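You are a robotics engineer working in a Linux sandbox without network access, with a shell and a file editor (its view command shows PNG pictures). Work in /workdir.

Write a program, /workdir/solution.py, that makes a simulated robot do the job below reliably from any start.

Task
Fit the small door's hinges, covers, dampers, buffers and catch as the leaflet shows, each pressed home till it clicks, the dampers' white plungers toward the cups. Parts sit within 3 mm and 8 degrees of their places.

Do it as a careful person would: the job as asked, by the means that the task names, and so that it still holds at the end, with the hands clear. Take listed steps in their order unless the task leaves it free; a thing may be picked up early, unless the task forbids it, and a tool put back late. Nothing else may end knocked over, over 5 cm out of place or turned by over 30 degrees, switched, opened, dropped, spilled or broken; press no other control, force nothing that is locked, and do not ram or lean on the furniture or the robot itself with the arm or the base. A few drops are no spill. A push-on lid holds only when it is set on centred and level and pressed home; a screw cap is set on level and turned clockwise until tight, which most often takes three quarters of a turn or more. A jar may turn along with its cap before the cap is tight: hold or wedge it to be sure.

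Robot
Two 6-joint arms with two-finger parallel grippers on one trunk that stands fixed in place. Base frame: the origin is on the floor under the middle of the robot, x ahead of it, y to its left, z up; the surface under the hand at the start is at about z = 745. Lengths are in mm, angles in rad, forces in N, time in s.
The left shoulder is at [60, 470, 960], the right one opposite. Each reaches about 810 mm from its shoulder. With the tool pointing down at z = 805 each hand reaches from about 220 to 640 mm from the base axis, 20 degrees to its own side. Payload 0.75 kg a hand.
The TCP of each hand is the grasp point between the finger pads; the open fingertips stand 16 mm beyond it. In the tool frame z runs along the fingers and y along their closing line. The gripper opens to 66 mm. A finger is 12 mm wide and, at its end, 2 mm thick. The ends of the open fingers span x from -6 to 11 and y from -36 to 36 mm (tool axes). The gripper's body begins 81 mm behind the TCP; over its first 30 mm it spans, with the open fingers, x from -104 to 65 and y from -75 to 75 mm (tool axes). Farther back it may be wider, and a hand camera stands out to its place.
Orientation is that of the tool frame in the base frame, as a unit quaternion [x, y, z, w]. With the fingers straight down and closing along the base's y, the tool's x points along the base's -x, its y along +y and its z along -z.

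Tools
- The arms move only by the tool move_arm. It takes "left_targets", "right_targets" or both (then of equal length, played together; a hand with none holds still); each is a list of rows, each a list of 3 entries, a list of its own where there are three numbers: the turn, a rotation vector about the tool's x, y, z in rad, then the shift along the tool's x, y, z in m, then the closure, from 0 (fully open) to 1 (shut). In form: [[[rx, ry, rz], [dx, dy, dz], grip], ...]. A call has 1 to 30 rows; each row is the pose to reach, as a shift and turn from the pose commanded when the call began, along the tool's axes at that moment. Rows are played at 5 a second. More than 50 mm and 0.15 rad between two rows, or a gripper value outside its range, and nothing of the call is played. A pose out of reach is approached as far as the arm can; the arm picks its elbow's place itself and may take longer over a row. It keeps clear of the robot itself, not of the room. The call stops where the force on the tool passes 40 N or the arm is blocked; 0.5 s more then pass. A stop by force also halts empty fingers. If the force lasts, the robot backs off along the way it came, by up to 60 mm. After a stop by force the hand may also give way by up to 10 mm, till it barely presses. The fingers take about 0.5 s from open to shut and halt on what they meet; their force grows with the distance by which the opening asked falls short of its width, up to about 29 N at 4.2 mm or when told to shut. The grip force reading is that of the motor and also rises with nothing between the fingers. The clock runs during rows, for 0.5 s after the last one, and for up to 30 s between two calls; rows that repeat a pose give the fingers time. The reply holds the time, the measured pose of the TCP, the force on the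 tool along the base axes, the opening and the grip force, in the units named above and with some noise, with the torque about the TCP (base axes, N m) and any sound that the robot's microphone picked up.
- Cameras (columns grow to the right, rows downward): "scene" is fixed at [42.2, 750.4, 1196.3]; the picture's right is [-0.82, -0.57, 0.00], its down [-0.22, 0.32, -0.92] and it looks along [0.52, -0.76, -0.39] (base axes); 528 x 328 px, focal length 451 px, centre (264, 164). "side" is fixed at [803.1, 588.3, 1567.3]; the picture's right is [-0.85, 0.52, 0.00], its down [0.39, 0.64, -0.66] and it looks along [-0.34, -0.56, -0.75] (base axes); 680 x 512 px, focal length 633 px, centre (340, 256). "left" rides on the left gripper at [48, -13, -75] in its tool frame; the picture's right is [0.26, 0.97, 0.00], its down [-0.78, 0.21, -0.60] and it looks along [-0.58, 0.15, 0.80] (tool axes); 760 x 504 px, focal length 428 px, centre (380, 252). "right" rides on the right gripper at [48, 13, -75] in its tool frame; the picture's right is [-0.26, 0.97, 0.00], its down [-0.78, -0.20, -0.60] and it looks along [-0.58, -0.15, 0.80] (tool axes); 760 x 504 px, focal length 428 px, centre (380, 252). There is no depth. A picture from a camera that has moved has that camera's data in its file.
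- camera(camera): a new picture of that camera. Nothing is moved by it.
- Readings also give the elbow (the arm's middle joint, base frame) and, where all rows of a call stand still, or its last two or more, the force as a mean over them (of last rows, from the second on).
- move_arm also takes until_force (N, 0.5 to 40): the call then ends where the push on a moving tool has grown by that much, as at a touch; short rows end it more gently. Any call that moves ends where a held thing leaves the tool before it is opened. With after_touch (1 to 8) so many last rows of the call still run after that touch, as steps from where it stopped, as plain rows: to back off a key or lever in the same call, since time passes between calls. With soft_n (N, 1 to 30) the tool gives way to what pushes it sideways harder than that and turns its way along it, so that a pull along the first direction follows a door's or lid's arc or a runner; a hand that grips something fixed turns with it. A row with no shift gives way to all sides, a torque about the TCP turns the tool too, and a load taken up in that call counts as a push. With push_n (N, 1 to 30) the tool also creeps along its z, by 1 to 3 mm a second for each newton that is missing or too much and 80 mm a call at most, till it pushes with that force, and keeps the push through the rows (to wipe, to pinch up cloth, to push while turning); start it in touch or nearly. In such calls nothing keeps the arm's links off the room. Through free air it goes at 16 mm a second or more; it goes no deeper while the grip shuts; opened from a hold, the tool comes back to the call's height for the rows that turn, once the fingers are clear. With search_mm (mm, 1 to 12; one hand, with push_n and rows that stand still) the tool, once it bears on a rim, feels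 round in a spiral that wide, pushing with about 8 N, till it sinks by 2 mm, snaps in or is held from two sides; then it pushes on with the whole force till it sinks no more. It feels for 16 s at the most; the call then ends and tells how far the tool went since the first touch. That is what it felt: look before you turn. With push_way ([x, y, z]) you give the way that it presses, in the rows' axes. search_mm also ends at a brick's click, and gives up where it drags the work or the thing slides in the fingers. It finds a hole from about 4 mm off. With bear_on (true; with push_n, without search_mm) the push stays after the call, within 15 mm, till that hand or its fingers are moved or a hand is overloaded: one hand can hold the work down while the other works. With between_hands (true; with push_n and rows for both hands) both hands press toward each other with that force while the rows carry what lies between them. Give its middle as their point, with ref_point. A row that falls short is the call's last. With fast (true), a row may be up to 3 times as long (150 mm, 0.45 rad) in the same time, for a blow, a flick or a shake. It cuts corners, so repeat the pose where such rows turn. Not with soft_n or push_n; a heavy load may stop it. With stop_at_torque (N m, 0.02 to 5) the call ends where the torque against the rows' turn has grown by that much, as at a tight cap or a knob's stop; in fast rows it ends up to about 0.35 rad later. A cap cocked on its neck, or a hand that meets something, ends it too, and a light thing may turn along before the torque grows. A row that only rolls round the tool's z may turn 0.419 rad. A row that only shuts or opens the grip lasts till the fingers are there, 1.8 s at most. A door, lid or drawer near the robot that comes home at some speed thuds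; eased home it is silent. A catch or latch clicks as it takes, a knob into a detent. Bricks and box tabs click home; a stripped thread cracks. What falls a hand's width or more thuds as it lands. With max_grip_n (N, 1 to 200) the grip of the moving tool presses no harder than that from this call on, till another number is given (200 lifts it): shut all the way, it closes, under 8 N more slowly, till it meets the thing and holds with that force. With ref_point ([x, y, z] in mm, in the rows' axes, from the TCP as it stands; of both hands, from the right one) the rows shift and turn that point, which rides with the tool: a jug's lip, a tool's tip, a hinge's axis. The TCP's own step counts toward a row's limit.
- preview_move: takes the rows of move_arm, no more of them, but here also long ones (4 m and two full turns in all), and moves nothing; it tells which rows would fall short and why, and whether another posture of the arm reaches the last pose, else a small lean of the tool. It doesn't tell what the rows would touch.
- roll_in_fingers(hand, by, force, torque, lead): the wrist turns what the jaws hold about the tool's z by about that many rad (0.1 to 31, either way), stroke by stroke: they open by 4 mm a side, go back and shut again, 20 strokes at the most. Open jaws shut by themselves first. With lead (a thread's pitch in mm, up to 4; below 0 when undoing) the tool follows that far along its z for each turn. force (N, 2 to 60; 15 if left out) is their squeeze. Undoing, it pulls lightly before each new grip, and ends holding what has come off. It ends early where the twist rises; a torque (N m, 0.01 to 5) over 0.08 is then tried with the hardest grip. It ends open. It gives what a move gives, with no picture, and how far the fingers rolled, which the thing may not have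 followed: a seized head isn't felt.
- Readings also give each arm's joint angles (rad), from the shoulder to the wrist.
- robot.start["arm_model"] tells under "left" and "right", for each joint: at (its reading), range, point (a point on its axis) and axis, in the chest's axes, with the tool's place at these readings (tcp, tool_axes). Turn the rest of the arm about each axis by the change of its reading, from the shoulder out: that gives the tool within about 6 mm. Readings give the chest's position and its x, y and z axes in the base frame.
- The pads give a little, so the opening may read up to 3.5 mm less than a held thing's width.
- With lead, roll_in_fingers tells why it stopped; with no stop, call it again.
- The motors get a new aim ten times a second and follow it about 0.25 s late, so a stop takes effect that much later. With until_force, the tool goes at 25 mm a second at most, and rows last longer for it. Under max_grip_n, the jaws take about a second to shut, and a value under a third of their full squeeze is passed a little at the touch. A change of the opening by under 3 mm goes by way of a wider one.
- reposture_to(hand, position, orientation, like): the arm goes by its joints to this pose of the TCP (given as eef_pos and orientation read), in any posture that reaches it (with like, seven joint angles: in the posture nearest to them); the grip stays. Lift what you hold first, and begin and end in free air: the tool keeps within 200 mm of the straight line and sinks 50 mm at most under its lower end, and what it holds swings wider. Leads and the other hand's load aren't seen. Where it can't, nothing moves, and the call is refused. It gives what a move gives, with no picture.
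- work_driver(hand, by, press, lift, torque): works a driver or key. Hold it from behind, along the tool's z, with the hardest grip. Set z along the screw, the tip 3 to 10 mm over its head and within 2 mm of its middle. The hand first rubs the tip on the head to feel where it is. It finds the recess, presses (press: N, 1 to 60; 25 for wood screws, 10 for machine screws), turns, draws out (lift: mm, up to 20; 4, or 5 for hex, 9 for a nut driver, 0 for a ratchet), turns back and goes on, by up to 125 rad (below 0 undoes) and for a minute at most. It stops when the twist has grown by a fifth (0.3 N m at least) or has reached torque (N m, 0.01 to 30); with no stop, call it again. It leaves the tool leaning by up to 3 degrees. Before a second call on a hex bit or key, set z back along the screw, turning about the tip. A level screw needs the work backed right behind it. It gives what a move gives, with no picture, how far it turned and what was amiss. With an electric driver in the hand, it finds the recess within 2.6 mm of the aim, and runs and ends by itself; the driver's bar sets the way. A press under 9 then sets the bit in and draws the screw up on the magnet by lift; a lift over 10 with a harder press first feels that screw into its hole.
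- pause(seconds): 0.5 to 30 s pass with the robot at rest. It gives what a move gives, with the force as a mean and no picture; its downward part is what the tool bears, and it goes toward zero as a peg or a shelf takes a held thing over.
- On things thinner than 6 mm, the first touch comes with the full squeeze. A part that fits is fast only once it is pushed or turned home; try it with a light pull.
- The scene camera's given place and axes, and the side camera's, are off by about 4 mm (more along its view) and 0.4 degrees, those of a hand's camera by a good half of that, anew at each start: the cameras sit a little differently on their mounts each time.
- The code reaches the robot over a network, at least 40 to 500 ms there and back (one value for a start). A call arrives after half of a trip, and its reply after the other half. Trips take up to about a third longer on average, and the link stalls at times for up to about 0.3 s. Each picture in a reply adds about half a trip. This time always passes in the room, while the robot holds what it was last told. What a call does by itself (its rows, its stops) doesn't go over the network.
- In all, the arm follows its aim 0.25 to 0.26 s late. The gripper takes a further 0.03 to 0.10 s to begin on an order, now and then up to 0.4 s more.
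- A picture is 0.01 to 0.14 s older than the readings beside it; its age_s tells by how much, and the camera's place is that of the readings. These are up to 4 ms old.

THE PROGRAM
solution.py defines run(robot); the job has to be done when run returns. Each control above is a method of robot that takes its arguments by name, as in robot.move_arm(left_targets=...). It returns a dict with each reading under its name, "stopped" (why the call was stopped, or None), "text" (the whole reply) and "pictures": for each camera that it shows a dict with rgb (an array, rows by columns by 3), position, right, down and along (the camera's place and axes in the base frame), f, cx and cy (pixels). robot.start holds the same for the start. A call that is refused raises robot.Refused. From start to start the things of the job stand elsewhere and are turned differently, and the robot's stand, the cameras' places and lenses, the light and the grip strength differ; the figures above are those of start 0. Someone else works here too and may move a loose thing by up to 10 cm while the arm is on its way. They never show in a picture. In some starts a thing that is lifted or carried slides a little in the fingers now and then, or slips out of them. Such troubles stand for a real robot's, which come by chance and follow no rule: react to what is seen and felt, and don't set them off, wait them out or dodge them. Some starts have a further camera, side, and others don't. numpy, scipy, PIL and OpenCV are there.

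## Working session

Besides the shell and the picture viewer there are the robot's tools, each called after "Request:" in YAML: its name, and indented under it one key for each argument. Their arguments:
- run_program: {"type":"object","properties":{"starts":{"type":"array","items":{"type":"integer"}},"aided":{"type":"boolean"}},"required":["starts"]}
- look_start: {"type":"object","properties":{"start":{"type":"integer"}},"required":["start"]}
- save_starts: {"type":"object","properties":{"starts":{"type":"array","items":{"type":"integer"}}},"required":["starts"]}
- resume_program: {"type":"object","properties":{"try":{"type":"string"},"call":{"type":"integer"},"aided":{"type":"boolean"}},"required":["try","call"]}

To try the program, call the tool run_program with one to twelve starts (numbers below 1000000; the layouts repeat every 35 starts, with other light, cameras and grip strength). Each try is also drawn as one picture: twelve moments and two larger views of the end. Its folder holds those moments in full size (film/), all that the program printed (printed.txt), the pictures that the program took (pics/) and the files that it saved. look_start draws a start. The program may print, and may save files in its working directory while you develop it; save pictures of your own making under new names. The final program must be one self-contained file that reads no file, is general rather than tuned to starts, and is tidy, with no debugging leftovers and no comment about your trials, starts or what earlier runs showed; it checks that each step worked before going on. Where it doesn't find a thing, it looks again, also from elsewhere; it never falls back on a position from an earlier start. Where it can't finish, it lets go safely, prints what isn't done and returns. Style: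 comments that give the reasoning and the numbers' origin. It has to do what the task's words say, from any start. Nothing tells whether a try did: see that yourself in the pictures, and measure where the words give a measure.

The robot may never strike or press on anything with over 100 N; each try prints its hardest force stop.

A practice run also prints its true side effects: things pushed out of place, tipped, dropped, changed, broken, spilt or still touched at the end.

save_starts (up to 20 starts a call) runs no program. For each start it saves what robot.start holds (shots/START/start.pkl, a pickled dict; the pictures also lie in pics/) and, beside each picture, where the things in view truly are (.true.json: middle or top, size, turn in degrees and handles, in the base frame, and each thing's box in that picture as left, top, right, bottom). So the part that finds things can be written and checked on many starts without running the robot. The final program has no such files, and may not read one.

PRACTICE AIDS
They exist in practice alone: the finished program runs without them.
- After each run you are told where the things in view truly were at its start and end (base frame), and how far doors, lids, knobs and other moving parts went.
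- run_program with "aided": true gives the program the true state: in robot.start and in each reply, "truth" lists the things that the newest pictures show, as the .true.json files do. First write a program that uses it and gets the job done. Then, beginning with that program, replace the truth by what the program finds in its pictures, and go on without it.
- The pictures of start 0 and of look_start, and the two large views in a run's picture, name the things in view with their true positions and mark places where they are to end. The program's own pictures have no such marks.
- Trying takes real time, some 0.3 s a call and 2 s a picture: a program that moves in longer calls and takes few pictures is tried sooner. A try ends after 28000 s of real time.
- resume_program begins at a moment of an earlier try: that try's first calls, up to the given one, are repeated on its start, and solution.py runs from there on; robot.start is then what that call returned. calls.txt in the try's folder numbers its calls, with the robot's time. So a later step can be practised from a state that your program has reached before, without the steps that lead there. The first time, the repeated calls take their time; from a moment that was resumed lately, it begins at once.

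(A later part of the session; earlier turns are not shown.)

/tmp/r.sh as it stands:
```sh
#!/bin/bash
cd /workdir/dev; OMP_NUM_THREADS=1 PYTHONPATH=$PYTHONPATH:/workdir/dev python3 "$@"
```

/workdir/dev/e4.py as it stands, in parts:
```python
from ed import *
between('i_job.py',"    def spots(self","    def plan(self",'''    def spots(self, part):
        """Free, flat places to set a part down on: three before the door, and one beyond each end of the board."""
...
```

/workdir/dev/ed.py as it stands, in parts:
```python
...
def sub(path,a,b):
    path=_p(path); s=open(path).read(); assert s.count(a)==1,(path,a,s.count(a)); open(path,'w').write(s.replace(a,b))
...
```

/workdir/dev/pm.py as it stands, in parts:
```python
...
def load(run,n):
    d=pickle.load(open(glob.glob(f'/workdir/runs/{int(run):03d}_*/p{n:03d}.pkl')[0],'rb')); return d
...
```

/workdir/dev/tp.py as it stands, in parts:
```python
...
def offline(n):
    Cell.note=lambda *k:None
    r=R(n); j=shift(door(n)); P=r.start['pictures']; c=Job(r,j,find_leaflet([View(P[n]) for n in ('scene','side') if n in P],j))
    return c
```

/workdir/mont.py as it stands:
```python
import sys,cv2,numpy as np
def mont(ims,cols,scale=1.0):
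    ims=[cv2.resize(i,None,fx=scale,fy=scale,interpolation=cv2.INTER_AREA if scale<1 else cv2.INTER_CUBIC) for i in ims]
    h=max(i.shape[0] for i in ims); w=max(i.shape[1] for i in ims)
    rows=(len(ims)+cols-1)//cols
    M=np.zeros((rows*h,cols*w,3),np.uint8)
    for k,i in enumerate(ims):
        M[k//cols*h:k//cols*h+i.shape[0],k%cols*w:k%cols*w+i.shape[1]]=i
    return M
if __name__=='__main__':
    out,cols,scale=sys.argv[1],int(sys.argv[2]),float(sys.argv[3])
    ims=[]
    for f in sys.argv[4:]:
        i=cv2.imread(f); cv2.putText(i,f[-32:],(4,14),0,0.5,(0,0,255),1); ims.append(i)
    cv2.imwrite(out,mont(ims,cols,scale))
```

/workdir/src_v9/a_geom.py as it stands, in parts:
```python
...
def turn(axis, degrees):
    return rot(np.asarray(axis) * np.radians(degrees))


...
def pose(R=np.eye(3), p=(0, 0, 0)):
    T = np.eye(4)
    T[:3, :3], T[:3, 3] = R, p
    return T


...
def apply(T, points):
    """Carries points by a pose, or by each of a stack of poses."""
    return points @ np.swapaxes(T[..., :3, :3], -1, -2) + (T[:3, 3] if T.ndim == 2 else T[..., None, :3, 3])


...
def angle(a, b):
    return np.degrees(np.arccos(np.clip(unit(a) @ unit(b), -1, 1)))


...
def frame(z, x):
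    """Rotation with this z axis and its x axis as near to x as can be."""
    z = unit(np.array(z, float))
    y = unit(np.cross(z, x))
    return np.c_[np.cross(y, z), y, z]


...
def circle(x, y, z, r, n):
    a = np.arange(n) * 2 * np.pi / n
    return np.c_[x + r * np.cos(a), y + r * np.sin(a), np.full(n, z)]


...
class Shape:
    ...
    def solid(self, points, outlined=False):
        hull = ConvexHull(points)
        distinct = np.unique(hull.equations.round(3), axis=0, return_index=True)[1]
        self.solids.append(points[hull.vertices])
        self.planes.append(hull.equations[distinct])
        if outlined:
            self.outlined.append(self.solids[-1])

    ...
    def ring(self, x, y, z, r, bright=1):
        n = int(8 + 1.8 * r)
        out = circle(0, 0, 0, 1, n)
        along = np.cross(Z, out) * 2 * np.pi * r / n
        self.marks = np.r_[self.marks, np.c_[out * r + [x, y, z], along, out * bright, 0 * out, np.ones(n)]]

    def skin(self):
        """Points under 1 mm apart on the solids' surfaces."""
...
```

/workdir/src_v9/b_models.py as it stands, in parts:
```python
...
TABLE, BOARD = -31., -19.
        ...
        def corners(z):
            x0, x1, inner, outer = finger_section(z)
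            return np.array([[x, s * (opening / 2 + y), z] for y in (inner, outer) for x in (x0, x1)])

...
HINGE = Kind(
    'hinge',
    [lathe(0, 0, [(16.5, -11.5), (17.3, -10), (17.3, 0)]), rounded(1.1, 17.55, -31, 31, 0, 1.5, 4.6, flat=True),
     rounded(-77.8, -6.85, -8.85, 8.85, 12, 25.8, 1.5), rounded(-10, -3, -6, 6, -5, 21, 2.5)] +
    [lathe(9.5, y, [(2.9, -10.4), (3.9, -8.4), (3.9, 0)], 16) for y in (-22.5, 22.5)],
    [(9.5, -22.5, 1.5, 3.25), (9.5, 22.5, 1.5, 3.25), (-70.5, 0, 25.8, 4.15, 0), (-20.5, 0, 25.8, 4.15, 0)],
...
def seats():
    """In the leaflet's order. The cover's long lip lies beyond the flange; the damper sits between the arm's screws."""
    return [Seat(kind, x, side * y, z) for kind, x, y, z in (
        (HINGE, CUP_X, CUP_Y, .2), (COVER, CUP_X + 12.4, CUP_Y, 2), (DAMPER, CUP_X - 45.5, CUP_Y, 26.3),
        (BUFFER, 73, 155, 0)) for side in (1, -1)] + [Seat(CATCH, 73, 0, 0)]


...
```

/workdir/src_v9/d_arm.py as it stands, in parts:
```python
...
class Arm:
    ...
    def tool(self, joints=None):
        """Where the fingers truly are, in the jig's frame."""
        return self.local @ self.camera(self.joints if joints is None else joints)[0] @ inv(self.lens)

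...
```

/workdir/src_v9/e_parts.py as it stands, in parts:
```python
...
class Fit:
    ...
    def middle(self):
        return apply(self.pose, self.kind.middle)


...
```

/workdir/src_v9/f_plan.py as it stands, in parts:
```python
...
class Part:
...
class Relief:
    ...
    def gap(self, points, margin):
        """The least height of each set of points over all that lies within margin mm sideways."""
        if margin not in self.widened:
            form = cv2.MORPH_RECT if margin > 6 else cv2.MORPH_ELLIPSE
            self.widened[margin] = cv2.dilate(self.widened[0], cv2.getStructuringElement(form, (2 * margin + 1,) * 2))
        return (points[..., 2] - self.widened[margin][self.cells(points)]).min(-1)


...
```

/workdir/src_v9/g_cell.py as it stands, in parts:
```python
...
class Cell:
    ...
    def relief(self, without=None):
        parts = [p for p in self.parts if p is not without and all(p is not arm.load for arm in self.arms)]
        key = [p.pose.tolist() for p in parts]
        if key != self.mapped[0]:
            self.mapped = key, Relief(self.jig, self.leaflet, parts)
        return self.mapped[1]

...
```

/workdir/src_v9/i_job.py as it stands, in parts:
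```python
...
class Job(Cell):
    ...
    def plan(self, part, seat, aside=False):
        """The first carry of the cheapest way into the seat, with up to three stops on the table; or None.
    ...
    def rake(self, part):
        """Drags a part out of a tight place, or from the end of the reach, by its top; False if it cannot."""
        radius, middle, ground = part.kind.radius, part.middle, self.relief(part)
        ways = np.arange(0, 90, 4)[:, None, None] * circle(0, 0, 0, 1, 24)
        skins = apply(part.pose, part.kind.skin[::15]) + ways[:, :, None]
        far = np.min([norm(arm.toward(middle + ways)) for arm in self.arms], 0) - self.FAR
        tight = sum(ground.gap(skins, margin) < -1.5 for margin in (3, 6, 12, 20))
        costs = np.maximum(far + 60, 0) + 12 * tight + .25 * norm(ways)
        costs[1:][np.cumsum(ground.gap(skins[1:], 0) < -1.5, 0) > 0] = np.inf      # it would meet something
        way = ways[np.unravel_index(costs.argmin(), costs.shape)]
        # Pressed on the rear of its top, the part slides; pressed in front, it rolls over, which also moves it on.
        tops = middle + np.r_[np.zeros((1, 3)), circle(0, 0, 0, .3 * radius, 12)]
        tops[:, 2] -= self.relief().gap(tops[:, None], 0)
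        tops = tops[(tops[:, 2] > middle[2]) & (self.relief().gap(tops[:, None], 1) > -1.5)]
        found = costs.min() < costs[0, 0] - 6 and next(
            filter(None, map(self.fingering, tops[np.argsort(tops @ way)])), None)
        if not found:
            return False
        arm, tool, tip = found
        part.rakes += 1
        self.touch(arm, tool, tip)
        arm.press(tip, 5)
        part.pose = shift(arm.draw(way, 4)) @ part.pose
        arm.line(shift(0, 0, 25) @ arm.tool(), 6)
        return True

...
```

```bash
cd /workdir && cat src/g_cell.py
```

```text
# ---------------------------------------------------------------- the cell

class Cell:
    """The robot and what it knows of its table."""

    # Where each hand's camera looks in a survey: x, distance from the middle line, and the hand's roll.
    SURVEY = ((-120, 80, 30), (-120, 200, 30), (-60, 300, 30), (-40, 360, 0), (-60, 400, -30), (-160, 240, -30))

    def __init__(self, robot, jig, leaflet):
        self.robot, self.reply, self.jig, self.leaflet, self.parts = robot, robot.start, jig, leaflet, []
        self.heard = set()      # the sounds since this was last cleared: a part snaps home, or pops loose
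        self.shaken = False     # the jig is known to have slid, but not exactly how far
        self.seats, self.surveys, self.dice = seats(), 0, np.random.default_rng(0)
        self.arms = [Arm(self, name, jig) for name in HANDS]
        self.mapped = None, None
        for arm in self.arms:
            arm.look(robot.start['pictures'][arm.name])

    def call(self, name, **arguments):
        try:
            self.reply = getattr(self.robot, name)(**arguments)
        except self.robot.Refused as refusal:
            raise Setback(f'refused: {refusal}') from refusal
        sounds = self.reply['text'].partition('heard:')[2]
        self.heard.update(sound for sound in ('snap', 'pop') if sound in sounds)
        if 'pop' in sounds:      # a part near a hand has come loose
            for part in self.parts:
                # A hinge under a damper hardly shows. Its cover stands for it: that is only home if the hinge is.
                hidden = part.kind is HINGE and any(
                    p.kind is DAMPER and norm((p.middle - part.middle)[:2]) < 25 for p in self.parts)
                if not hidden and any(norm(arm.tool()[:3, 3] - part.middle) < 110 for arm in self.arms):
                    part.fast, part.pokes = False, 0
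        return self.reply

    def jig_slid(self, T):
        """The jig now stands at T in its former frame. What lies on its board has come along."""
        self.note('JIG SLID', T)
        self.jig, self.leaflet = self.jig @ T, inv(T) @ self.leaflet
        self.mapped, self.shaken = (None, None), False
        for part in self.parts:
            if box_distance(part.middle[None] * [1, 1, 0] + BOARD * Z, np.array([BOARD_BOX]))[0] > 0:
                part.pose = inv(T) @ part.pose
        for arm in self.arms:
            arm.rebase(inv(T))

    def other(self, arm):
        return self.arms[arm is self.arms[0]]

    def relief(self, without=None):
        parts = [p for p in self.parts if p is not without and all(p is not arm.load for arm in self.arms)]
        key = [p.pose.tolist() for p in parts]
        if key != self.mapped[0]:
            self.mapped = key, Relief(self.jig, self.leaflet, parts)
        return self.mapped[1]

    def headroom(self, arm, tools):
        """How high the hand and its load are over everything within 12 mm sideways."""
        points = np.r_[finger_points(arm.opening)[::3], BODY_POINTS]
        if arm.load:
            points = np.r_[points, apply(arm.hold, arm.load.kind.skin[::25])]
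        return self.relief().gap(apply(tools, points), 12)

    def above(self, arm, tool):
        """The pose straight over this one from which the hand may travel: lagging joints cut corners by 20 mm."""
        return shift(0, 0, max(0, 22 - self.headroom(arm, tool))) @ tool

    def home(self, arm):
        return pose(upright(), [-230, arm.side * 330, 230])

    def way(self, arm, goal):
        """Joint waypoints to the goal that keep clear of the table's things and of the other arm, or None."""
        start, home, other = arm.joints, arm.solve(self.home(arm)), self.other(arm)
        balls = arm_balls(other, other.joints)
        least = min(25, balls_gap(arm_balls(arm, start), balls) - 3)
        lowest = min(14, self.headroom(arm, arm.tool()) - 3)

        def raised(joints, by, aside=0.):
            return arm.solve(shift(0, 0, by) @ arm.tool(joints)) + [aside * arm.side, 0, 0, 0, 0, 0]

        ways = [[goal]] + [[raised(start, by), raised(goal, by), goal] for by in (35, 90, 170)] + [
            [raised(start, by, aside), *stops, raised(goal, by, aside), goal]
            for by in (0, 90, 170) for stops in ([], [home]) for aside in (0, .15)]
        for way in ways:
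            way = np.clip(way, *arm.limits.T)
            steps = [q for a, b in zip([start, *way], way) for q in arm.between(a, b, 30)]
            if self.headroom(arm, np.array([arm.tool(q) for q in steps])).min() > lowest and \
                    min(balls_gap(arm_balls(arm, q), balls) for q in steps) > least:
                return way
        return None

    def travel(self, arm, tool, polite=False):
        """Takes the hand straight up if need be, and across to this pose or to a safe height over it.

        An empty other hand that is in the way is sent home, unless this one is to be polite.
        """
        if self.headroom(arm, arm.tool()) < 19:
            arm.line(self.above(arm, arm.tool()), 12)
        other, goal = self.other(arm), arm.solve(self.above(arm, tool))
        gap = balls_gap(arm_balls(arm, arm.solve(tool)), arm_balls(other, other.joints))
        way = self.way(arm, goal)
        if not polite and not other.load and (way is None or len(way) > 3 or gap < 45):
            self.park(other)
            way = self.way(arm, goal)
        if way is None:
            arm.tried.append(tool)
            raise NoWay('no clear way')
        arm.follow(way)
        self.check_grip(arm)

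    def check_grip(self, arm):
        if arm.load and arm.opening < 3:
            arm.load.lost, arm.load = True, None
            raise Setback('the part slipped out')

    def park(self, arm):
        if norm((self.home(arm) - arm.tool())[:3, 3]) > 30:
            self.travel(arm, self.home(arm), True)

    def hand_shapes(self, arm):
        tool = arm.tool()
        return [(finger_shape(arm.opening), tool), (BODY, tool)]

    def looks(self, arms, without=None):
        """Pictures from these hands, taken at once, with all that may stand in front of a part noted in them."""
        pictures = [self.robot.camera(camera=arm.name)['pictures'][arm.name] for arm in arms]
        for arm in self.arms:
            if arm.load:
                arm.load.pose = arm.tool() @ arm.hold
        parts = [p for p in self.parts if not p.lost]
        near = [(p.kind.shape, p.pose) for p in parts if without and p is not without and
                norm(p.middle - without.middle) < 90]
        views = []
        for arm, picture in zip(arms, pictures):
            hands = self.hand_shapes(self.other(arm))
            view = arm.look(picture, hands + [(p.kind.shape, p.pose) for p in parts])
            view.blockers = [(shape, inv(view.pose) @ T) for shape, T in hands + near + [(JIG, np.eye(4))]]
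            views.append(view)
        return views

    def look(self, arm, without=None):
        return self.looks([arm], without)[0]

    def outlooks(self, arm, target, distances, rolls=(0,), swings=(0,)):
        """Poses in reach and in free air from which this hand's camera sees the target, and their costs."""
        tools = np.array([arm.sighting(upright(lean, arm.bearing(target) + swing, roll), target, distance, 135)
                          for lean in (-15, 0, 10, 20, 30, 40, 50) for swing in swings for roll in rolls
                          for distance in distances])
        costs = posture_cost(arm, tools)
        good = np.isfinite(costs)
        good[good] = self.headroom(arm, tools[good]) > 22
        return tools[good], costs[good]

    def watch(self, arm, part, tool):
        """Sets the other hand's camera where it best sees the part that this arm will hold at that pose, if it can."""
        eye, T = self.other(arm), tool @ arm.hold
        points = apply(T, part.kind.skin[::len(part.kind.skin) // 120])
        points = points[points[:, 2] < T[2, 3] + 14]
        target, balls = points.mean(0), arm_balls(arm, arm.solve(tool))
        shapes = [(finger_shape(arm.opening), tool), (BODY, tool)] + [
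            (p.kind.shape, p.pose) for p in self.parts if p is not part and norm(p.middle - target) < 90]
        own = (tool @ arm.lens)[:3, 3] - target
        tools, costs = self.outlooks(eye, target, (170, 200, 235, 275, 320, 370, 430), (-40, 0, 40), range(-60, 61, 20))
        lines = (tools @ eye.lens)[:, :3, 3] - target
        merits = 200 / norm(lines) * norm(np.cross(unit(lines), unit(own))) / (1 + .1 * costs)
        merits *= np.minimum(unit(lines)[:, 2] / .45, 1)
        best = 0, None
        for i in np.argsort(-merits):
            if merits[i] > best[0] and balls_gap(arm_balls(eye, eye.solve(tools[i])), balls) > 60:
                hidden = np.any([shape.hides(apply(inv(S), points), apply(inv(S), target + lines[i]), 0)
                                 for shape, S in shapes], 0)
                best = max(best, (merits[i] * (1.05 - hidden.mean()), i))
        if best[1] is None or self.way(eye, eye.solve(tools[best[1]])) is None:
            return False
        self.travel(eye, tools[best[1]], True)
        return True

    def tour(self, arm, tools, part=None):
        """Pictures from those of these poses that the hand can get to."""
        views = []
        for tool in tools:
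            with contextlib.suppress(NoWay):
                self.travel(arm, tool)
                views.append(self.look(arm, part))
        return views

    def inspect(self, point, part=None):
        """Three close pictures of a place from different sides, by the arm that has the best view."""
        choices = []
        for arm in self.arms:
            tools, costs = self.outlooks(arm, point, (180, 220, 270, 340), range(-90, 91, 30), (-40, 0, 40))
            lines = (tools @ arm.lens)[:, :3, 3] - point
            costs = .3 * costs + norm(lines) / 100 + 6 * np.maximum(.6 - unit(lines)[:, 2], 0)
            chosen, total = [], 0
            for _ in range(3 * (len(costs) > 0)):
                chosen.append(costs.argmin())
                total += costs.min()
                costs = costs + 3 * np.exp(-(norm(unit(lines) - unit(lines[chosen[-1]])) / .6) ** 2)
            chosen.sort(key=lambda i: arm.solve(tools[i])[5] * (1 if arm.joints[5] < 0 else -1))
            if chosen:
                choices.append((total - .002 * arm.side * point[1], arm, tools[chosen]))
        if not choices:
            raise Setback('no place to look from')
        _, arm, tools = min(choices, key=lambda choice: choice[0])
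        arm.open_wide()
        views = self.tour(arm, tools, part)
        if len(views) < 2:
            raise Setback('no place to look from')
        return views

    def survey(self):
        """Looks over the whole table for the parts that are not known.

        Each later survey looks from other places, and also where a part was last seen.
        """
        targets = np.array([(x, side * y, -side * roll) for side in (1, -1) for x, y, roll in self.SURVEY] + [
            (*part.middle[:2], roll) for part in self.parts if part.lost for roll in (-40, 40)], float)
        targets += self.dice.normal(size=targets.shape) * [50, 40, 15] * min(self.surveys / 2, 1)
        self.surveys += 1
        covers = [part.pose for part in self.parts if part.lost and part.kind is COVER]
        self.parts, views = [part for part in self.parts if not part.lost], []
        for arm in self.arms:
            self.park(self.other(arm))
            arm.open_wide(66)
            for x, y, roll in targets[targets[:, 1] * arm.side > 0]:
                point = np.array([x, y, TABLE + 6])
                tools = np.array([arm.sighting(upright(lean, arm.bearing(point), roll), point, 360, 215)
                                  for lean in range(-20, 51, 10)])
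                good = (arm.room(arm.solve(tools)) > .03) & (self.headroom(arm, tools) > 22)
                views += self.tour(arm, tools[good][:1])
        survey = Survey(views, Relief(self.jig, self.leaflet, []), self.leaflet, self.seats)
        for part in self.parts:
            survey.explain(part.kind, part.pose)
        for kind in DAMPER, HINGE, COVER, CATCH, BUFFER:      # the plainest and largest first
            missing = sum(seat.kind is kind for seat in self.seats) - sum(part.kind is kind for part in self.parts)
            for T in survey.find(kind, missing) if missing else ():
                if kind is COVER:      # one that is new is first tried as it lies, without turning it round
                    T = like_before(T, min(covers, key=lambda last: norm((last - T)[:3, 3]), default=np.eye(4)))
                self.parts.append(Part(kind, T))
        self.note('survey', [(p.kind.name, p.middle.round().tolist()) for p in self.parts])
```

```bash
cd /workdir && cat dev/tp.py | head -40; grep -n "def find_leaflet" -A32 src/*.py | cut -d- -f3- | head -60; grep -n "def draw" -A28 src/d_arm.py; grep -n "def press" -A32 src/d_arm.py; cat > /tmp/s/u1.py <<'EOF'
from tp import *
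c=offline(15)
print(c.jig, c.leaflet, HINGE.rests, HINGE.middle, HINGE.radius)
EOF
/tmp/r.sh /tmp/s/u1.py; ls runs/043_start155/pics/*_right.png | sort -t/ -k4 -n | sed 's/.*\///;s/_right.png//' | tr '\n' ' ' | cut -c400-1300
```

```text
from dbg import *
class R:
    def __init__(s,n): s.start=start(n)
def offline(n):
    Cell.note=lambda *k:None
    r=R(n); j=shift(door(n)); P=r.start['pictures']; c=Job(r,j,find_leaflet([View(P[n]) for n in ('scene','side') if n in P],j))
    return c
src/c_view.py:230:def find_leaflet(views, jig):
    """The pose of the leaflet's face in the jig's frame, or None. It leans back by 30 degrees behind the board."""
    card, best = leaflet_shape(), (0, None)
    for view in views:
        view.pose = view.settle(JIG, inv(jig) @ view.pose, inv(jig) @ view.pose, spread(1, 12), (6, 4, 3, 2, 2))[2]
    grid = np.array(list(itertools.product(range(-40, 61, 3), range(-150, 151, 3), [0])))
    for yaw in range(-10, 11, 2):
        face, score = pose(turn(Z, yaw) @ turn(Y, 30), [145, 0, TABLE]), np.zeros(len(grid))
        for view in views:
            seen, _, normal, _, weight = view.samples(card, inv(view.pose) @ face)
            if (inv(face) @ view.pose)[0, 3] < -300:
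                score += view.glance(seen[::3] + (grid @ view.pose[:3, :3])[:, None], normal[::3], weight[::3])
        if score.max() > max(best[0], 2):
            best = score.max(), shift(grid[score.argmax()]) @ face
    return best[1]
280:    def draw(self, way, push=0.):
281-        """Draws the hand along a level way against a load, pushing down with so many N; gives the way it went."""
282-        tool, first = self.tool(), self.joints
283-        for far in np.arange(4, norm(way) + 20, 4):      # the soft joints trail by some 10 mm under the load
284-            joints = self.solve(shift(far * unit(way)) @ tool)
285-            lead = self.DRAG * np.clip((joints - first) / .002, -1, 1) - self.rates(NIP)[5] * push / self.STIFFNESS
286-            self.play([joints + lead] * 2)
287-            self.cell.note('draw', far, (self.tool() - tool)[:3, 3], self.force)
288-            gone = (self.tool() - tool)[:3, 3]
289-            if gone @ unit(way) > norm(way) - 2 or (push and gone[2] < -6):      # there, or slid off
290-                break
291-        self.relax()
292-        return (self.tool() - tool)[:3, 3] * [1, 1, 0]
293-
294-    def set_grip(self, *openings):
295-        """Sets the fingers to these openings, one a row (0: squeeze), while the arm holds still."""
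296-        self.play([self.aim] * len(openings), [float(np.clip(1 - opening / 66, 0, 1)) for opening in openings])
297-
298-    def open_wide(self, least=30):
299-        """Fingers that are nearly shut hide most of the hand camera's picture."""
300-        if self.opening < least - 5:
301-            self.set_grip(least)
302-
303-    def look(self, picture, hiding=()):
304-        """A picture from this hand, located on the jig. Take it right after a move."""
305-        if self.lens_share < .65 and self.opening > 60:      # a right fit has 0.7 or more
306-            self.find_fingers(picture)
307-        view = View(picture)
308-        view.pose, rates = self.camera(self.joints)
264:    def press(self, point, most, through=False):
265-        """Presses this point of the hand straight down, 1.5 N more at a time, until a sound is heard or it is most N.
266-
267-        Each joint's aim is moved by what that force asks of its spring, so that no push goes sideways.
268-        With through, sounds do not end it.
269-        """
270-        sank = spent = depth = 0
271-        while (through or not self.cell.heard) and self.force[2] < most and spent < 2 * most + 15 and depth < 12:
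272-            before, rates = apply(self.tool(), point)[2], self.rates(point)
273-            more = 1.5 if sank < .6 else .5
274-            aim = self.aim + np.linalg.solve(rates, [0, 0, 0, 0, 0, -sank]) - rates[5] * more / self.STIFFNESS
275-            self.play(self.between(self.aim, aim, 5.) + [aim] * 2)
276-            sank = max(before - apply(self.tool(), point)[2], 0)
277-            spent, depth = spent + more, depth + sank
278-            self.cell.note('press', self, spent, sank)
279-
280-    def draw(self, way, push=0.):
281-        """Draws the hand along a level way against a load, pushing down with so many N; gives the way it went."""
282-        tool, first = self.tool(), self.joints
283-        for far in np.arange(4, norm(way) + 20, 4):      # the soft joints trail by some 10 mm under the load
284-            joints = self.solve(shift(far * unit(way)) @ tool)
285-            lead = self.DRAG * np.clip((joints - first) / .002, -1, 1) - self.rates(NIP)[5] * push / self.STIFFNESS
286-            self.play([joints + lead] * 2)
287-            self.cell.note('draw', far, (self.tool() - tool)[:3, 3], self.force)
288-            gone = (self.tool() - tool)[:3, 3]
289-            if gone @ unit(way) > norm(way) - 2 or (push and gone[2] < -6):      # there, or slid off
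290-                break
291-        self.relax()
292-        return (self.tool() - tool)[:3, 3] * [1, 1, 0]
293-
294-    def set_grip(self, *openings):
295-        """Sets the fingers to these openings, one a row (0: squeeze), while the arm holds still."""
296-        self.play([self.aim] * len(openings), [float(np.clip(1 - opening / 66, 0, 1)) for opening in openings])
[[  1.   0.   0. 553.]
 [  0.   1.   0. -20.]
 [  0.   0.   1. 776.]
 [  0.   0.   0.   1.]] [[  0.87   0.03   0.5  129.  ]
 [ -0.03   1.    -0.02  -3.  ]
 [ -0.5    0.     0.87 -31.  ]
 [  0.     0.     0.     1.  ]] [[0.36 0.   0.93]
 [0.   0.   1.  ]
 [0.52 0.   0.86]] [-30.12   0.     7.15] 55.533050190508526
 517 519 522 539 541 543 545 547 549 552 555 559 577 579 581 583 585 587 590 592 594 598 615 617 619 621 623 625 627 629 631 633 638 654 656 658 660 662 664 666 668 696 698 700 702 704 706 708 725 727 729 731 733 735 738 740 743 760 762 764 766 768 770 772 774 790 792 794 796 798 800 803 805 808 824 826 828 830 833 835 837 839 841 844 846 864 866 868 870 872 874 876 878 894 896 898 900 902 904 921 923 925 927 929 931 933 936 939 956 958 960 962 964 966 968 970 986 988 990 992 994 996 1000 1002 1005 1021 1023 1025 1027 1029 1031 1033 1035 1052 1054 1056 1058 1060 1062 1064 1066 1069 1087 1089 1091 1093 1095 1097 1099 1116 1118 1120 1122 1124 1126 1129 1131 1134 1151 1153 1155 1157 1159 1161 1163 1166 1168 1171 1173 1190 1192 1194 1196 1198 1200 1202 1204 1221 1223 1225 1227 1229 1231 1247 1249 1251 1253 1255 1257 
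```

```bash
cd /workdir && grep -n "class Arm" -A48 src/d_arm.py | sed -n 1,62p; cat > /tmp/s/u2.py <<'EOF'
from tp import *
c=offline(15)
print(HINGE.rests.shape, HINGE.rests)
def look(n):
    p=f'/workdir/runs/043_start155/pics/{n}_right'
    d=json.load(open(p+'.json')); d['rgb']=cv2.imread(p+'.png')[...,::-1].copy(); return d
d=look(594); print({k:v for k,v in d.items() if k!='rgb'})
EOF
/tmp/r.sh /tmp/s/u2.py; grep -n "class Kind" -A40 src/*.py | cut -d- -f3- | head -70;  python3 mont.py v/c155b.png 3 0.55 $(for n in 485 487 490 552 555 559 590 592 594; do echo runs/043_start155/pics/${n}_right.png; done); awk '{d=$2-p; p=$2; print $1,$2,$4,d}' runs/043_start155/calls.txt | sed -n '285,345p' | awk '{printf "%s:%s(%.1f) ", $1, substr($3,1,3), $4}'
```

```text
18:class Arm:
19-    """One arm: its kinematics, what its camera has taught about them, and its moves.
20-
21-    Joint angles here are geometric ones, reckoned from the tool's reading:
22-    bearing, upper arm from the upright, elbow bend, forearm roll, wrist bend, tool roll.
23-    """
24-
25-    AXES = (2, 1, 1, 2, 1, 2)
26-    # A joint's aim is where it would rest without friction: SAG (rad) beyond its command, for the arm's weight.
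27-    # Friction leaves it DRAG behind its aim, whichever way it moves. Both were measured in slow sweeps.
28-    SAG = np.array([0, 18., 6., 0, 0, 0]) / 1000
29-    DRAG = np.array([2.5, 22., 6., 2.5, 3., 2.]) / 1000
30-    # N mm per rad, from pressing on the board: the shoulder gives most.
31-    STIFFNESS = np.array([300, 170, 400, 130, 130, 60]) * 1000.
32-    TOUCH = 4.      # N: in free air the upward force reads within 3 of zero
33-    # The unknowns: six joint offsets, the camera's twist on its mount, the arm's twist on its stand.
34-    DOUBT = np.r_[np.radians([2] * 6), np.radians([.3] * 3), [2.5] * 3, np.radians([.1, .1, .6]), [9] * 3]
35-    SCATTER = spread(.06, .25)       # what those unknowns leave unexplained in the camera's pose
36-
37-    def __init__(self, cell, name, jig):
38-        self.cell, self.name, self.to_jig = cell, name, inv(jig)
39-        start = cell.robot.start
40-        model = start['arm_model'][name]
41-        points = np.array([model['point'][i] for i in (1, 3, 5)] + [model['tcp']])
42-        self.shoulder = start['chest position'] + points[0] @ np.array(start['chest axes'])
43-        self.links = norm(np.diff(points, axis=0))
44-        crank = np.radians(angle(points[1] - points[0], Z)) - model['at'][1]
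45-        self.stops = np.delete(model['range'], 2, 0) + np.array([0, crank, -crank, 0, 0, 0])[:, None] + [.002, -.002]
46-        self.limits = self.stops + [.06, -.06]
47-        self.limits[1, 1] += .06     # the far holes need all that the shoulder has
48-        self.limits[2, 0] = .33      # nearer to stretched, the arm falls short
49-        self.limits[4, 0] = .22      # the wrist stays clear of its singular, straight posture
50-        self.side = 1 if self.shoulder[1] > 0 else -1
51-        self.mount = inv(self.reading()) @ View(start['pictures'][name]).pose
52-        self.lens = self.mount       # the camera as the fingers see it; mount is how the joints see it
53-        self.lens_share = 0.         # how much of the fingers' outline agrees with that
54-        self.sightings, self.errors, self.doubt = [], np.zeros(18), np.diag(self.DOUBT ** 2)
55-        self.grip, self.aim = 0., self.joints
56-        self.local = np.eye(4)       # what the last picture added to the unknowns' prediction
57-        self.load = self.hold = None      # the part in the fingers, and its pose in the tool's frame
58-        self.tried = []                   # the poses at which it has taken, seated or poked a part
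59-
60-    def reading(self):
61-        x, y, z, w = unit(np.array(self.cell.reply[self.name + '_orientation'], float))
62-        half = np.arctan2(norm(np.array([x, y, z])), w)
63-        return pose(rot(2 * half * unit(np.array([x, y, z]))), self.cell.reply[self.name + '_eef_pos'])
64-
65-    @property
66-    def joints(self):
(3, 3) [[0.36 0.   0.93]
 [0.   0.   1.  ]
 [0.52 0.   0.86]]
{'position': [665.7, -242.4, 892.3], 'right': [0.7839, -0.0165, 0.6207], 'down': [-0.2948, -0.8898, 0.3486], 'along': [0.5464, -0.4562, -0.7024], 'f': 428.5, 'cx': 380.0, 'cy': 252.0, 'age_s': 0.044}
src/b_models.py:99:class Kind:
    """A kind of part. Its frame has z up and z = 0 where it bears on its seat.

    rests are the directions that point up when it lies still; depth is how far it enters its seat;
    plain is the share of its outline that pictures show at the least (the hinge mirrors its surroundings);
    tint is its colour against the board's (see View.tints), and how much that varies.
    """

    def __init__(self, name, solids, rings, rests, depth, tint, plain=.7, axial=False):
        self.name, self.depth, self.plain, self.axial = name, depth, plain, axial
        self.tint, self.tint_spread = np.array(tint)
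        self.shape = Shape()
        for points in solids:
            self.shape.solid(points, outlined=True)
        for ring in rings:
            self.shape.ring(*ring)
        self.corners, self.skin = np.vstack(self.shape.solids), self.shape.skin()
        self.middle = (self.corners.min(0) + self.corners.max(0)) / 2
        self.radius = norm(self.corners - self.middle).max()
        self.rests = unit(np.array(rests, float))
        # The attitudes that a search tries: the usual rests, and all others 15 degrees apart.
        ups = [turn(Y, tilt)[2] for tilt in range(15, 180, 15)] if axial else sphere(180)
        self.turns = np.array([turn(Z, yaw) @ frame(up, [1, .01, .02]).T
                               for up in np.r_[self.rests, ups] for yaw in range(0, 360, 15)])
        self.templates = None

    def outlines(self, directions):
        """For each direction of view: 64 edge points about the middle, and their tangents."""
        ways = sphere(240)
        if self.templates is None:
            self.templates = []
            for way in ways:
                T = inv(pose(frame(-way, [1, .01, .02]), self.middle + 250 * way))
                rows = self.shape.edges(T, 250, self.radius / 25)
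                rows = rows[~self.shape.hides(rows[:, :3], inv(T)[:3, 3])]
                length = np.cumsum(norm(np.cross(rows[:, 3:6], way)))
                self.templates.append(rows[np.searchsorted(length, (np.arange(64) + .5) / 64 * length[-1]), :6])
            self.templates = np.array(self.templates) - np.r_[self.middle, 0, 0, 0]
        rows = self.templates[(directions @ ways.T).argmax(1)]
        return rows[..., :3], rows[..., 3:]

285:mov(1.0) 286:mov(1.1) 287:mov(1.0) 288:mov(1.0) 289:mov(1.1) 290:mov(1.0) 291:mov(1.0) 292:mov(1.0) 293:mov(1.4) 294:mov(1.1) 295:mov(1.0) 296:mov(1.2) 297:mov(1.0) 298:mov(1.0) 299:mov(1.1) 300:mov(1.1) 301:mov(1.3) 302:mov(1.5) 303:mov(1.4) 304:mov(1.4) 305:mov(2.5) 306:mov(1.8) 307:mov(4.8) 308:cam(0.3) 309:mov(5.2) 310:mov(2.4) 311:cam(0.3) 312:mov(5.0) 313:cam(0.3) 314:mov(6.5) 315:mov(3.1) 316:cam(0.3) 317:mov(2.6) 318:cam(0.3) 319:mov(3.6) 320:cam(0.3) 321:mov(3.5) 322:cam(0.3) 323:mov(2.2) 324:cam(0.3) 325:mov(2.8) 326:cam(0.3) 327:mov(2.6) 328:mov(1.3) 329:mov(3.0) 330:cam(0.3) 331:mov(2.5) 332:cam(0.3) 333:mov(2.6) 334:cam(0.3) 335:mov(2.1) 336:cam(0.3) 337:mov(3.6) 338:cam(0.3) 339:mov(2.4) 340:cam(0.4) 341:mov(3.4) 342:cam(0.3) 343:mov(3.6) 344:cam(0.3) 345:mov(21.2) 
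```

View /workdir/v/c155b.png

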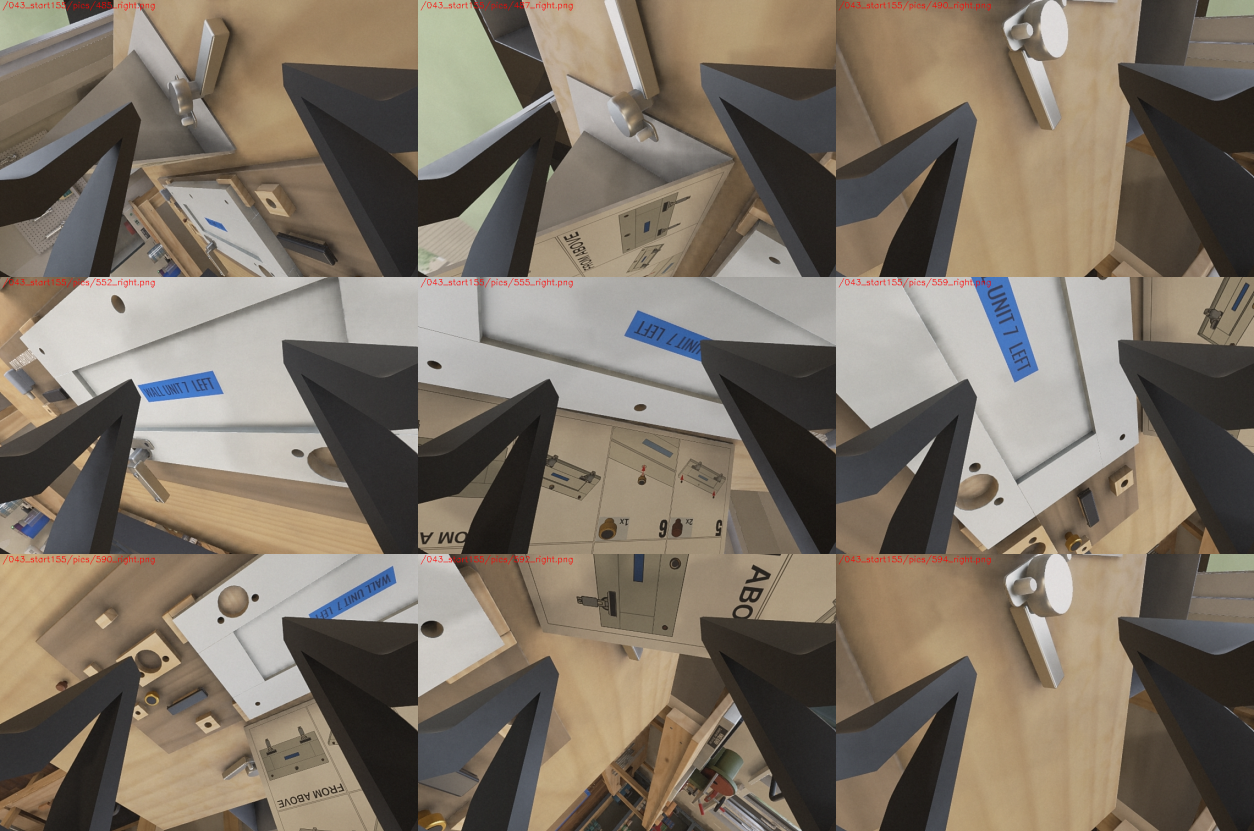

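```bash
cd /workdir && cat > /tmp/s/u3.py <<'EOF'
from tp import *
from scipy.spatial import ConvexHull
def stable(kind,com):
    H=ConvexHull(kind.corners); out=[]
    for s,e in zip(H.simplices,H.equations):
        n=e[:3]; p=com-(com@n+e[3])*n; A=kind.corners[s]
        w=np.linalg.lstsq(np.c_[A,np.ones(3)].T,np.r_[p,1],rcond=None)[0]
        if w.min()>-.02 and not any(-n@u>.99 for u in out): out.append(-n)
    return out
def lying(kind,up,yaw,xy):
    R=turn(Z,yaw)@frame(up,[1,.01,.02]).T
    return pose(R,np.r_[xy,TABLE]-[*(R@kind.middle)[:2],(kind.corners@R[2]).min()])
class Go(Exception): pass
def probe(c,part,seat):
    c.parts=[part]; c.mapped=None,None
    move=c.plan(part,seat)
    def touch(arm,tool,tip): raise Go(apply(tool,tip).round(),angle(tool[:3,2],-Z).round(),sys._getframe(1).f_locals['way'].round())
    c.touch=touch
    try: r=c.rake(part)
    except Go as g: r=g.args
    return move,r
if __name__=='__main__':
    c=offline(15); ups=stable(HINGE,np.array([-22,0,9.])); print(np.array(ups))
    for up in ups:
      if abs(up[1])>.3 or up[2]<0:
        for yaw in (70,110):
            p=Part(HINGE,lying(HINGE,up,yaw,[217,-262])); t=time.time()
            m,r=probe(c,p,c.seats[1].pose)
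            print(up.round(2),yaw,p.middle.round(),m and (round(m.cost,1),m.target is None),r,'gap',c.relief(p).gap(apply(p.pose,HINGE.skin[::15]),0).round(),round(time.time()-t,1))
EOF
/tmp/r.sh /tmp/s/u3.py
```

```text
[[ 0.36  0.    0.93]
 [ 0.    0.73 -0.69]
 [-0.69  0.   -0.72]
 [ 0.26 -0.97  0.  ]
 [-0.    0.   -1.  ]
 [ 0.   -0.73 -0.69]
 [ 0.26  0.97 -0.  ]]
[ 0.    0.73 -0.69] 70 [ 217. -262.  -12.] None False gap -187.0 0.6
[ 0.    0.73 -0.69] 110 [ 217. -262.  -12.] None False gap -138.0 0.6
[-0.69  0.   -0.72] 70 [ 217. -262.   -2.] (np.float64(82.0), True) False gap -209.0 0.6
[-0.69  0.   -0.72] 110 [ 217. -262.   -2.] None False gap -204.0 0.6
[ 0.26 -0.97  0.  ] 70 [ 217. -262.  -10.] None False gap -226.0 0.6
[ 0.26 -0.97  0.  ] 110 [ 217. -262.  -10.] None False gap -177.0 0.6
[-0.  0. -1.] 70 [ 217. -262.  -12.] None False gap -218.0 0.6
[-0.  0. -1.] 110 [ 217. -262.  -12.] None False gap -183.0 0.6
[ 0.   -0.73 -0.69] 70 [ 217. -262.  -12.] None False gap -235.0 0.6
[ 0.   -0.73 -0.69] 110 [ 217. -262.  -12.] None False gap -199.0 0.5
[ 0.26  0.97 -0.  ] 70 [ 217. -262.  -10.] None False gap -194.0 0.5
[ 0.26  0.97 -0.  ] 110 [ 217. -262.  -10.] None False gap -140.0 0.5
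```

```bash
cd /workdir/dev && cat > /tmp/s/e7.py <<'EOF'
from ed import *
sub('i_job.py', """        costs[1:][np.cumsum(ground.gap(skins[1:], 0) < -1.5, 0) > 0] = np.inf      # it would meet something
""", """        # It must not meet anything, but it may begin under the leaflet, which the relief takes for solid.
        covered = (ground.gap(skins[..., None, :], 0) < -1.5).sum(-1)
        costs[np.cumsum(np.diff(covered, axis=0, prepend=covered[:1]) > 0, 0) > 0] = np.inf
""")
sub('i_job.py', """        tops = middle + np.r_[np.zeros((1, 3)), circle(0, 0, 0, .3 * radius, 12)]
        tops[:, 2] -= self.relief().gap(tops[:, None], 0)
        tops = tops[(tops[:, 2] > middle[2]) & (self.relief().gap(tops[:, None], 1) > -1.5)]
        found = costs.min() < costs[0, 0] - 6 and next(
            filter(None, map(self.fingering, tops[np.argsort(tops @ way)])), None)
""", """        rings = [np.r_[np.zeros((1, 3)), circle(0, 0, 0, .3 * radius, 12)], circle(0, 0, 0, .6 * radius, 36)]
        tops = middle + np.vstack([ring[np.argsort(ring @ way)] for ring in rings])
        tops[:, 2] -= self.relief().gap(tops[:, None], 0)
        own = (ground.gap(tops[:, None], 0) > 4) & (tops[:, 2] > middle[2] - .1 * radius)
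        tops = tops[own & (self.relief().gap(tops[:, None], 1) > -1.5)]
        found = costs.min() < costs[0, 0] - 6 and next(filter(None, map(self.fingering, tops)), None)
""")
EOF
cat ed.py; PYTHONPATH=. python3 /tmp/s/e7.py && /tmp/r.sh /tmp/s/u3.py; cd ..; ls runs/043_start164/pics/*.png | sort -t/ -k4 -n | sed 's/.*\///;s/.png//;s/_left/l/;s/_right/r/' | tr '\n' ' '
```

```text
def _p(path):
    return '/workdir/src/'+path+('' if '.' in path else '.py')
def sub(path,a,b):
    path=_p(path); s=open(path).read(); assert s.count(a)==1,(path,a,s.count(a)); open(path,'w').write(s.replace(a,b))
def between(path,a,b,new):
    path=_p(path); s=open(path).read(); i=s.index(a); j=s.index(b,i) if b else len(s); open(path,'w').write(s[:i]+new+s[j:])
[[ 0.36  0.    0.93]
 [ 0.    0.73 -0.69]
 [-0.69  0.   -0.72]
 [ 0.26 -0.97  0.  ]
 [-0.    0.   -1.  ]
 [ 0.   -0.73 -0.69]
 [ 0.26  0.97 -0.  ]]
[ 0.    0.73 -0.69] 70 [ 217. -262.  -12.] None (array([ 217., -245.,    7.]), np.float64(51.0), array([-73., -42.,   0.])) gap -187.0 0.7
[ 0.    0.73 -0.69] 110 [ 217. -262.  -12.] None (array([ 200., -233.,    9.]), np.float64(54.0), array([-48., -48.,   0.])) gap -138.0 1.1
[-0.69  0.   -0.72] 70 [ 217. -262.   -2.] (np.float64(82.0), True) (array([ 217., -279.,    7.]), np.float64(45.0), array([-69., -40.,   0.])) gap -209.0 0.7
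[-0.69  0.   -0.72] 110 [ 217. -262.   -2.] None (array([ 225., -276.,    7.]), np.float64(51.0), array([-48., -48.,   0.])) gap -204.0 0.7
[ 0.26 -0.97  0.  ] 70 [ 217. -262.  -10.] None (array([ 217., -245.,    3.]), np.float64(60.0), array([-57., -57.,   0.])) gap -226.0 0.6
[ 0.26 -0.97  0.  ] 110 [ 217. -262.  -10.] None (array([ 217., -279.,   -6.]), np.float64(48.0), array([-76., -44.,   0.])) gap -177.0 0.6
[-0.  0. -1.] 70 [ 217. -262.  -12.] None (array([ 225., -248.,    6.]), np.float64(51.0), array([-66., -38.,   0.])) gap -218.0 0.6
[-0.  0. -1.] 110 [ 217. -262.  -12.] None (array([ 217., -245.,    6.]), np.float64(51.0), array([-76., -44.,   0.])) gap -183.0 0.6
[ 0.   -0.73 -0.69] 70 [ 217. -262.  -12.] None (array([ 203., -270.,  -10.]), np.float64(45.0), array([-59., -59.,   0.])) gap -235.0 0.9
[ 0.   -0.73 -0.69] 110 [ 217. -262.  -12.] None (array([ 217., -245.,    7.]), np.float64(51.0), array([-66., -38.,   0.])) gap -199.0 0.6
[ 0.26  0.97 -0.  ] 70 [ 217. -262.  -10.] None (array([ 231., -254.,    2.]), np.float64(54.0), array([-76., -44.,   0.])) gap -194.0 0.6
[ 0.26  0.97 -0.  ] 110 [ 217. -262.  -10.] None (array([ 225., -248.,    2.]), np.float64(54.0), array([-59., -34.,   0.])) gap -140.0 0.7
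000l 000r 000_scene 000_side 004l 007l 009l 012l 014l 017l 021r 023r 026r 028r 031r 033r 036l 039l 041l 045l 074l 075r 105l 106r 109r 112r 115r 121r 152r 153l 197r 198l 201l 203l 206l 210l 244l 245r 265l 266r 269r 271r 274r 277r 322r 323l 338r 339l 341l 344l 346l 349l 377l 378r 411l 412r 414r 419r 422r 426r 467r 469r 472r 475r 495r 498r 500r 505r 532r 534r 537r 540r 561r 564r 566r 569r 593r 595r 598r 602l 622r 625r 627r 632r 650r 665r 667r 670r 673r 695r 696l 718r 719l 722l 724l 727l 732l 759l 760r 797l 798r 802l 824l 827l 829l 831r 833r 835r 838r 866r 867l 903r 904l 911r 934r 937r 939r 942l 968l 970l 972l 974r 976r 979r 982r 999r 1011l 1013l 1016l 1020l 1044l 1045r 1075l 1076r 1079l 1104l 1106l 1109l 
```

View /workdir/runs/043_start164/film.png

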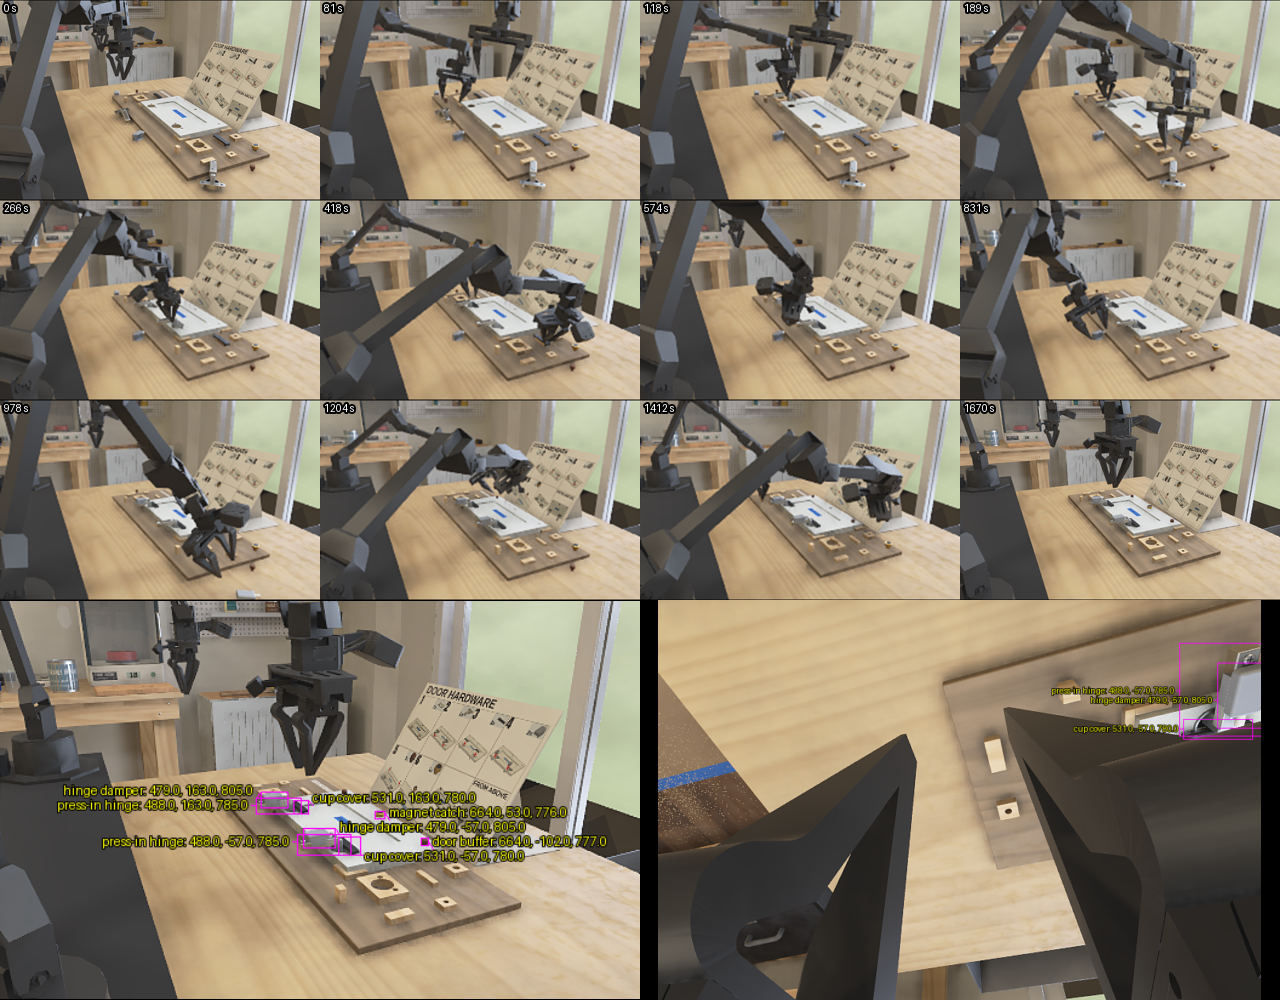

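```bash
cd /workdir; cmp solution.py built_v9.py && echo v9; python3 mont.py v/c164.png 3 0.55 $(for n in 422_right 426_right 469_right 475_right 498_right 505_right 540_right 569_right 602_left 632_right 650_right 673_right; do echo runs/043_start164/pics/$n.png; done)
```

```text
v9
```

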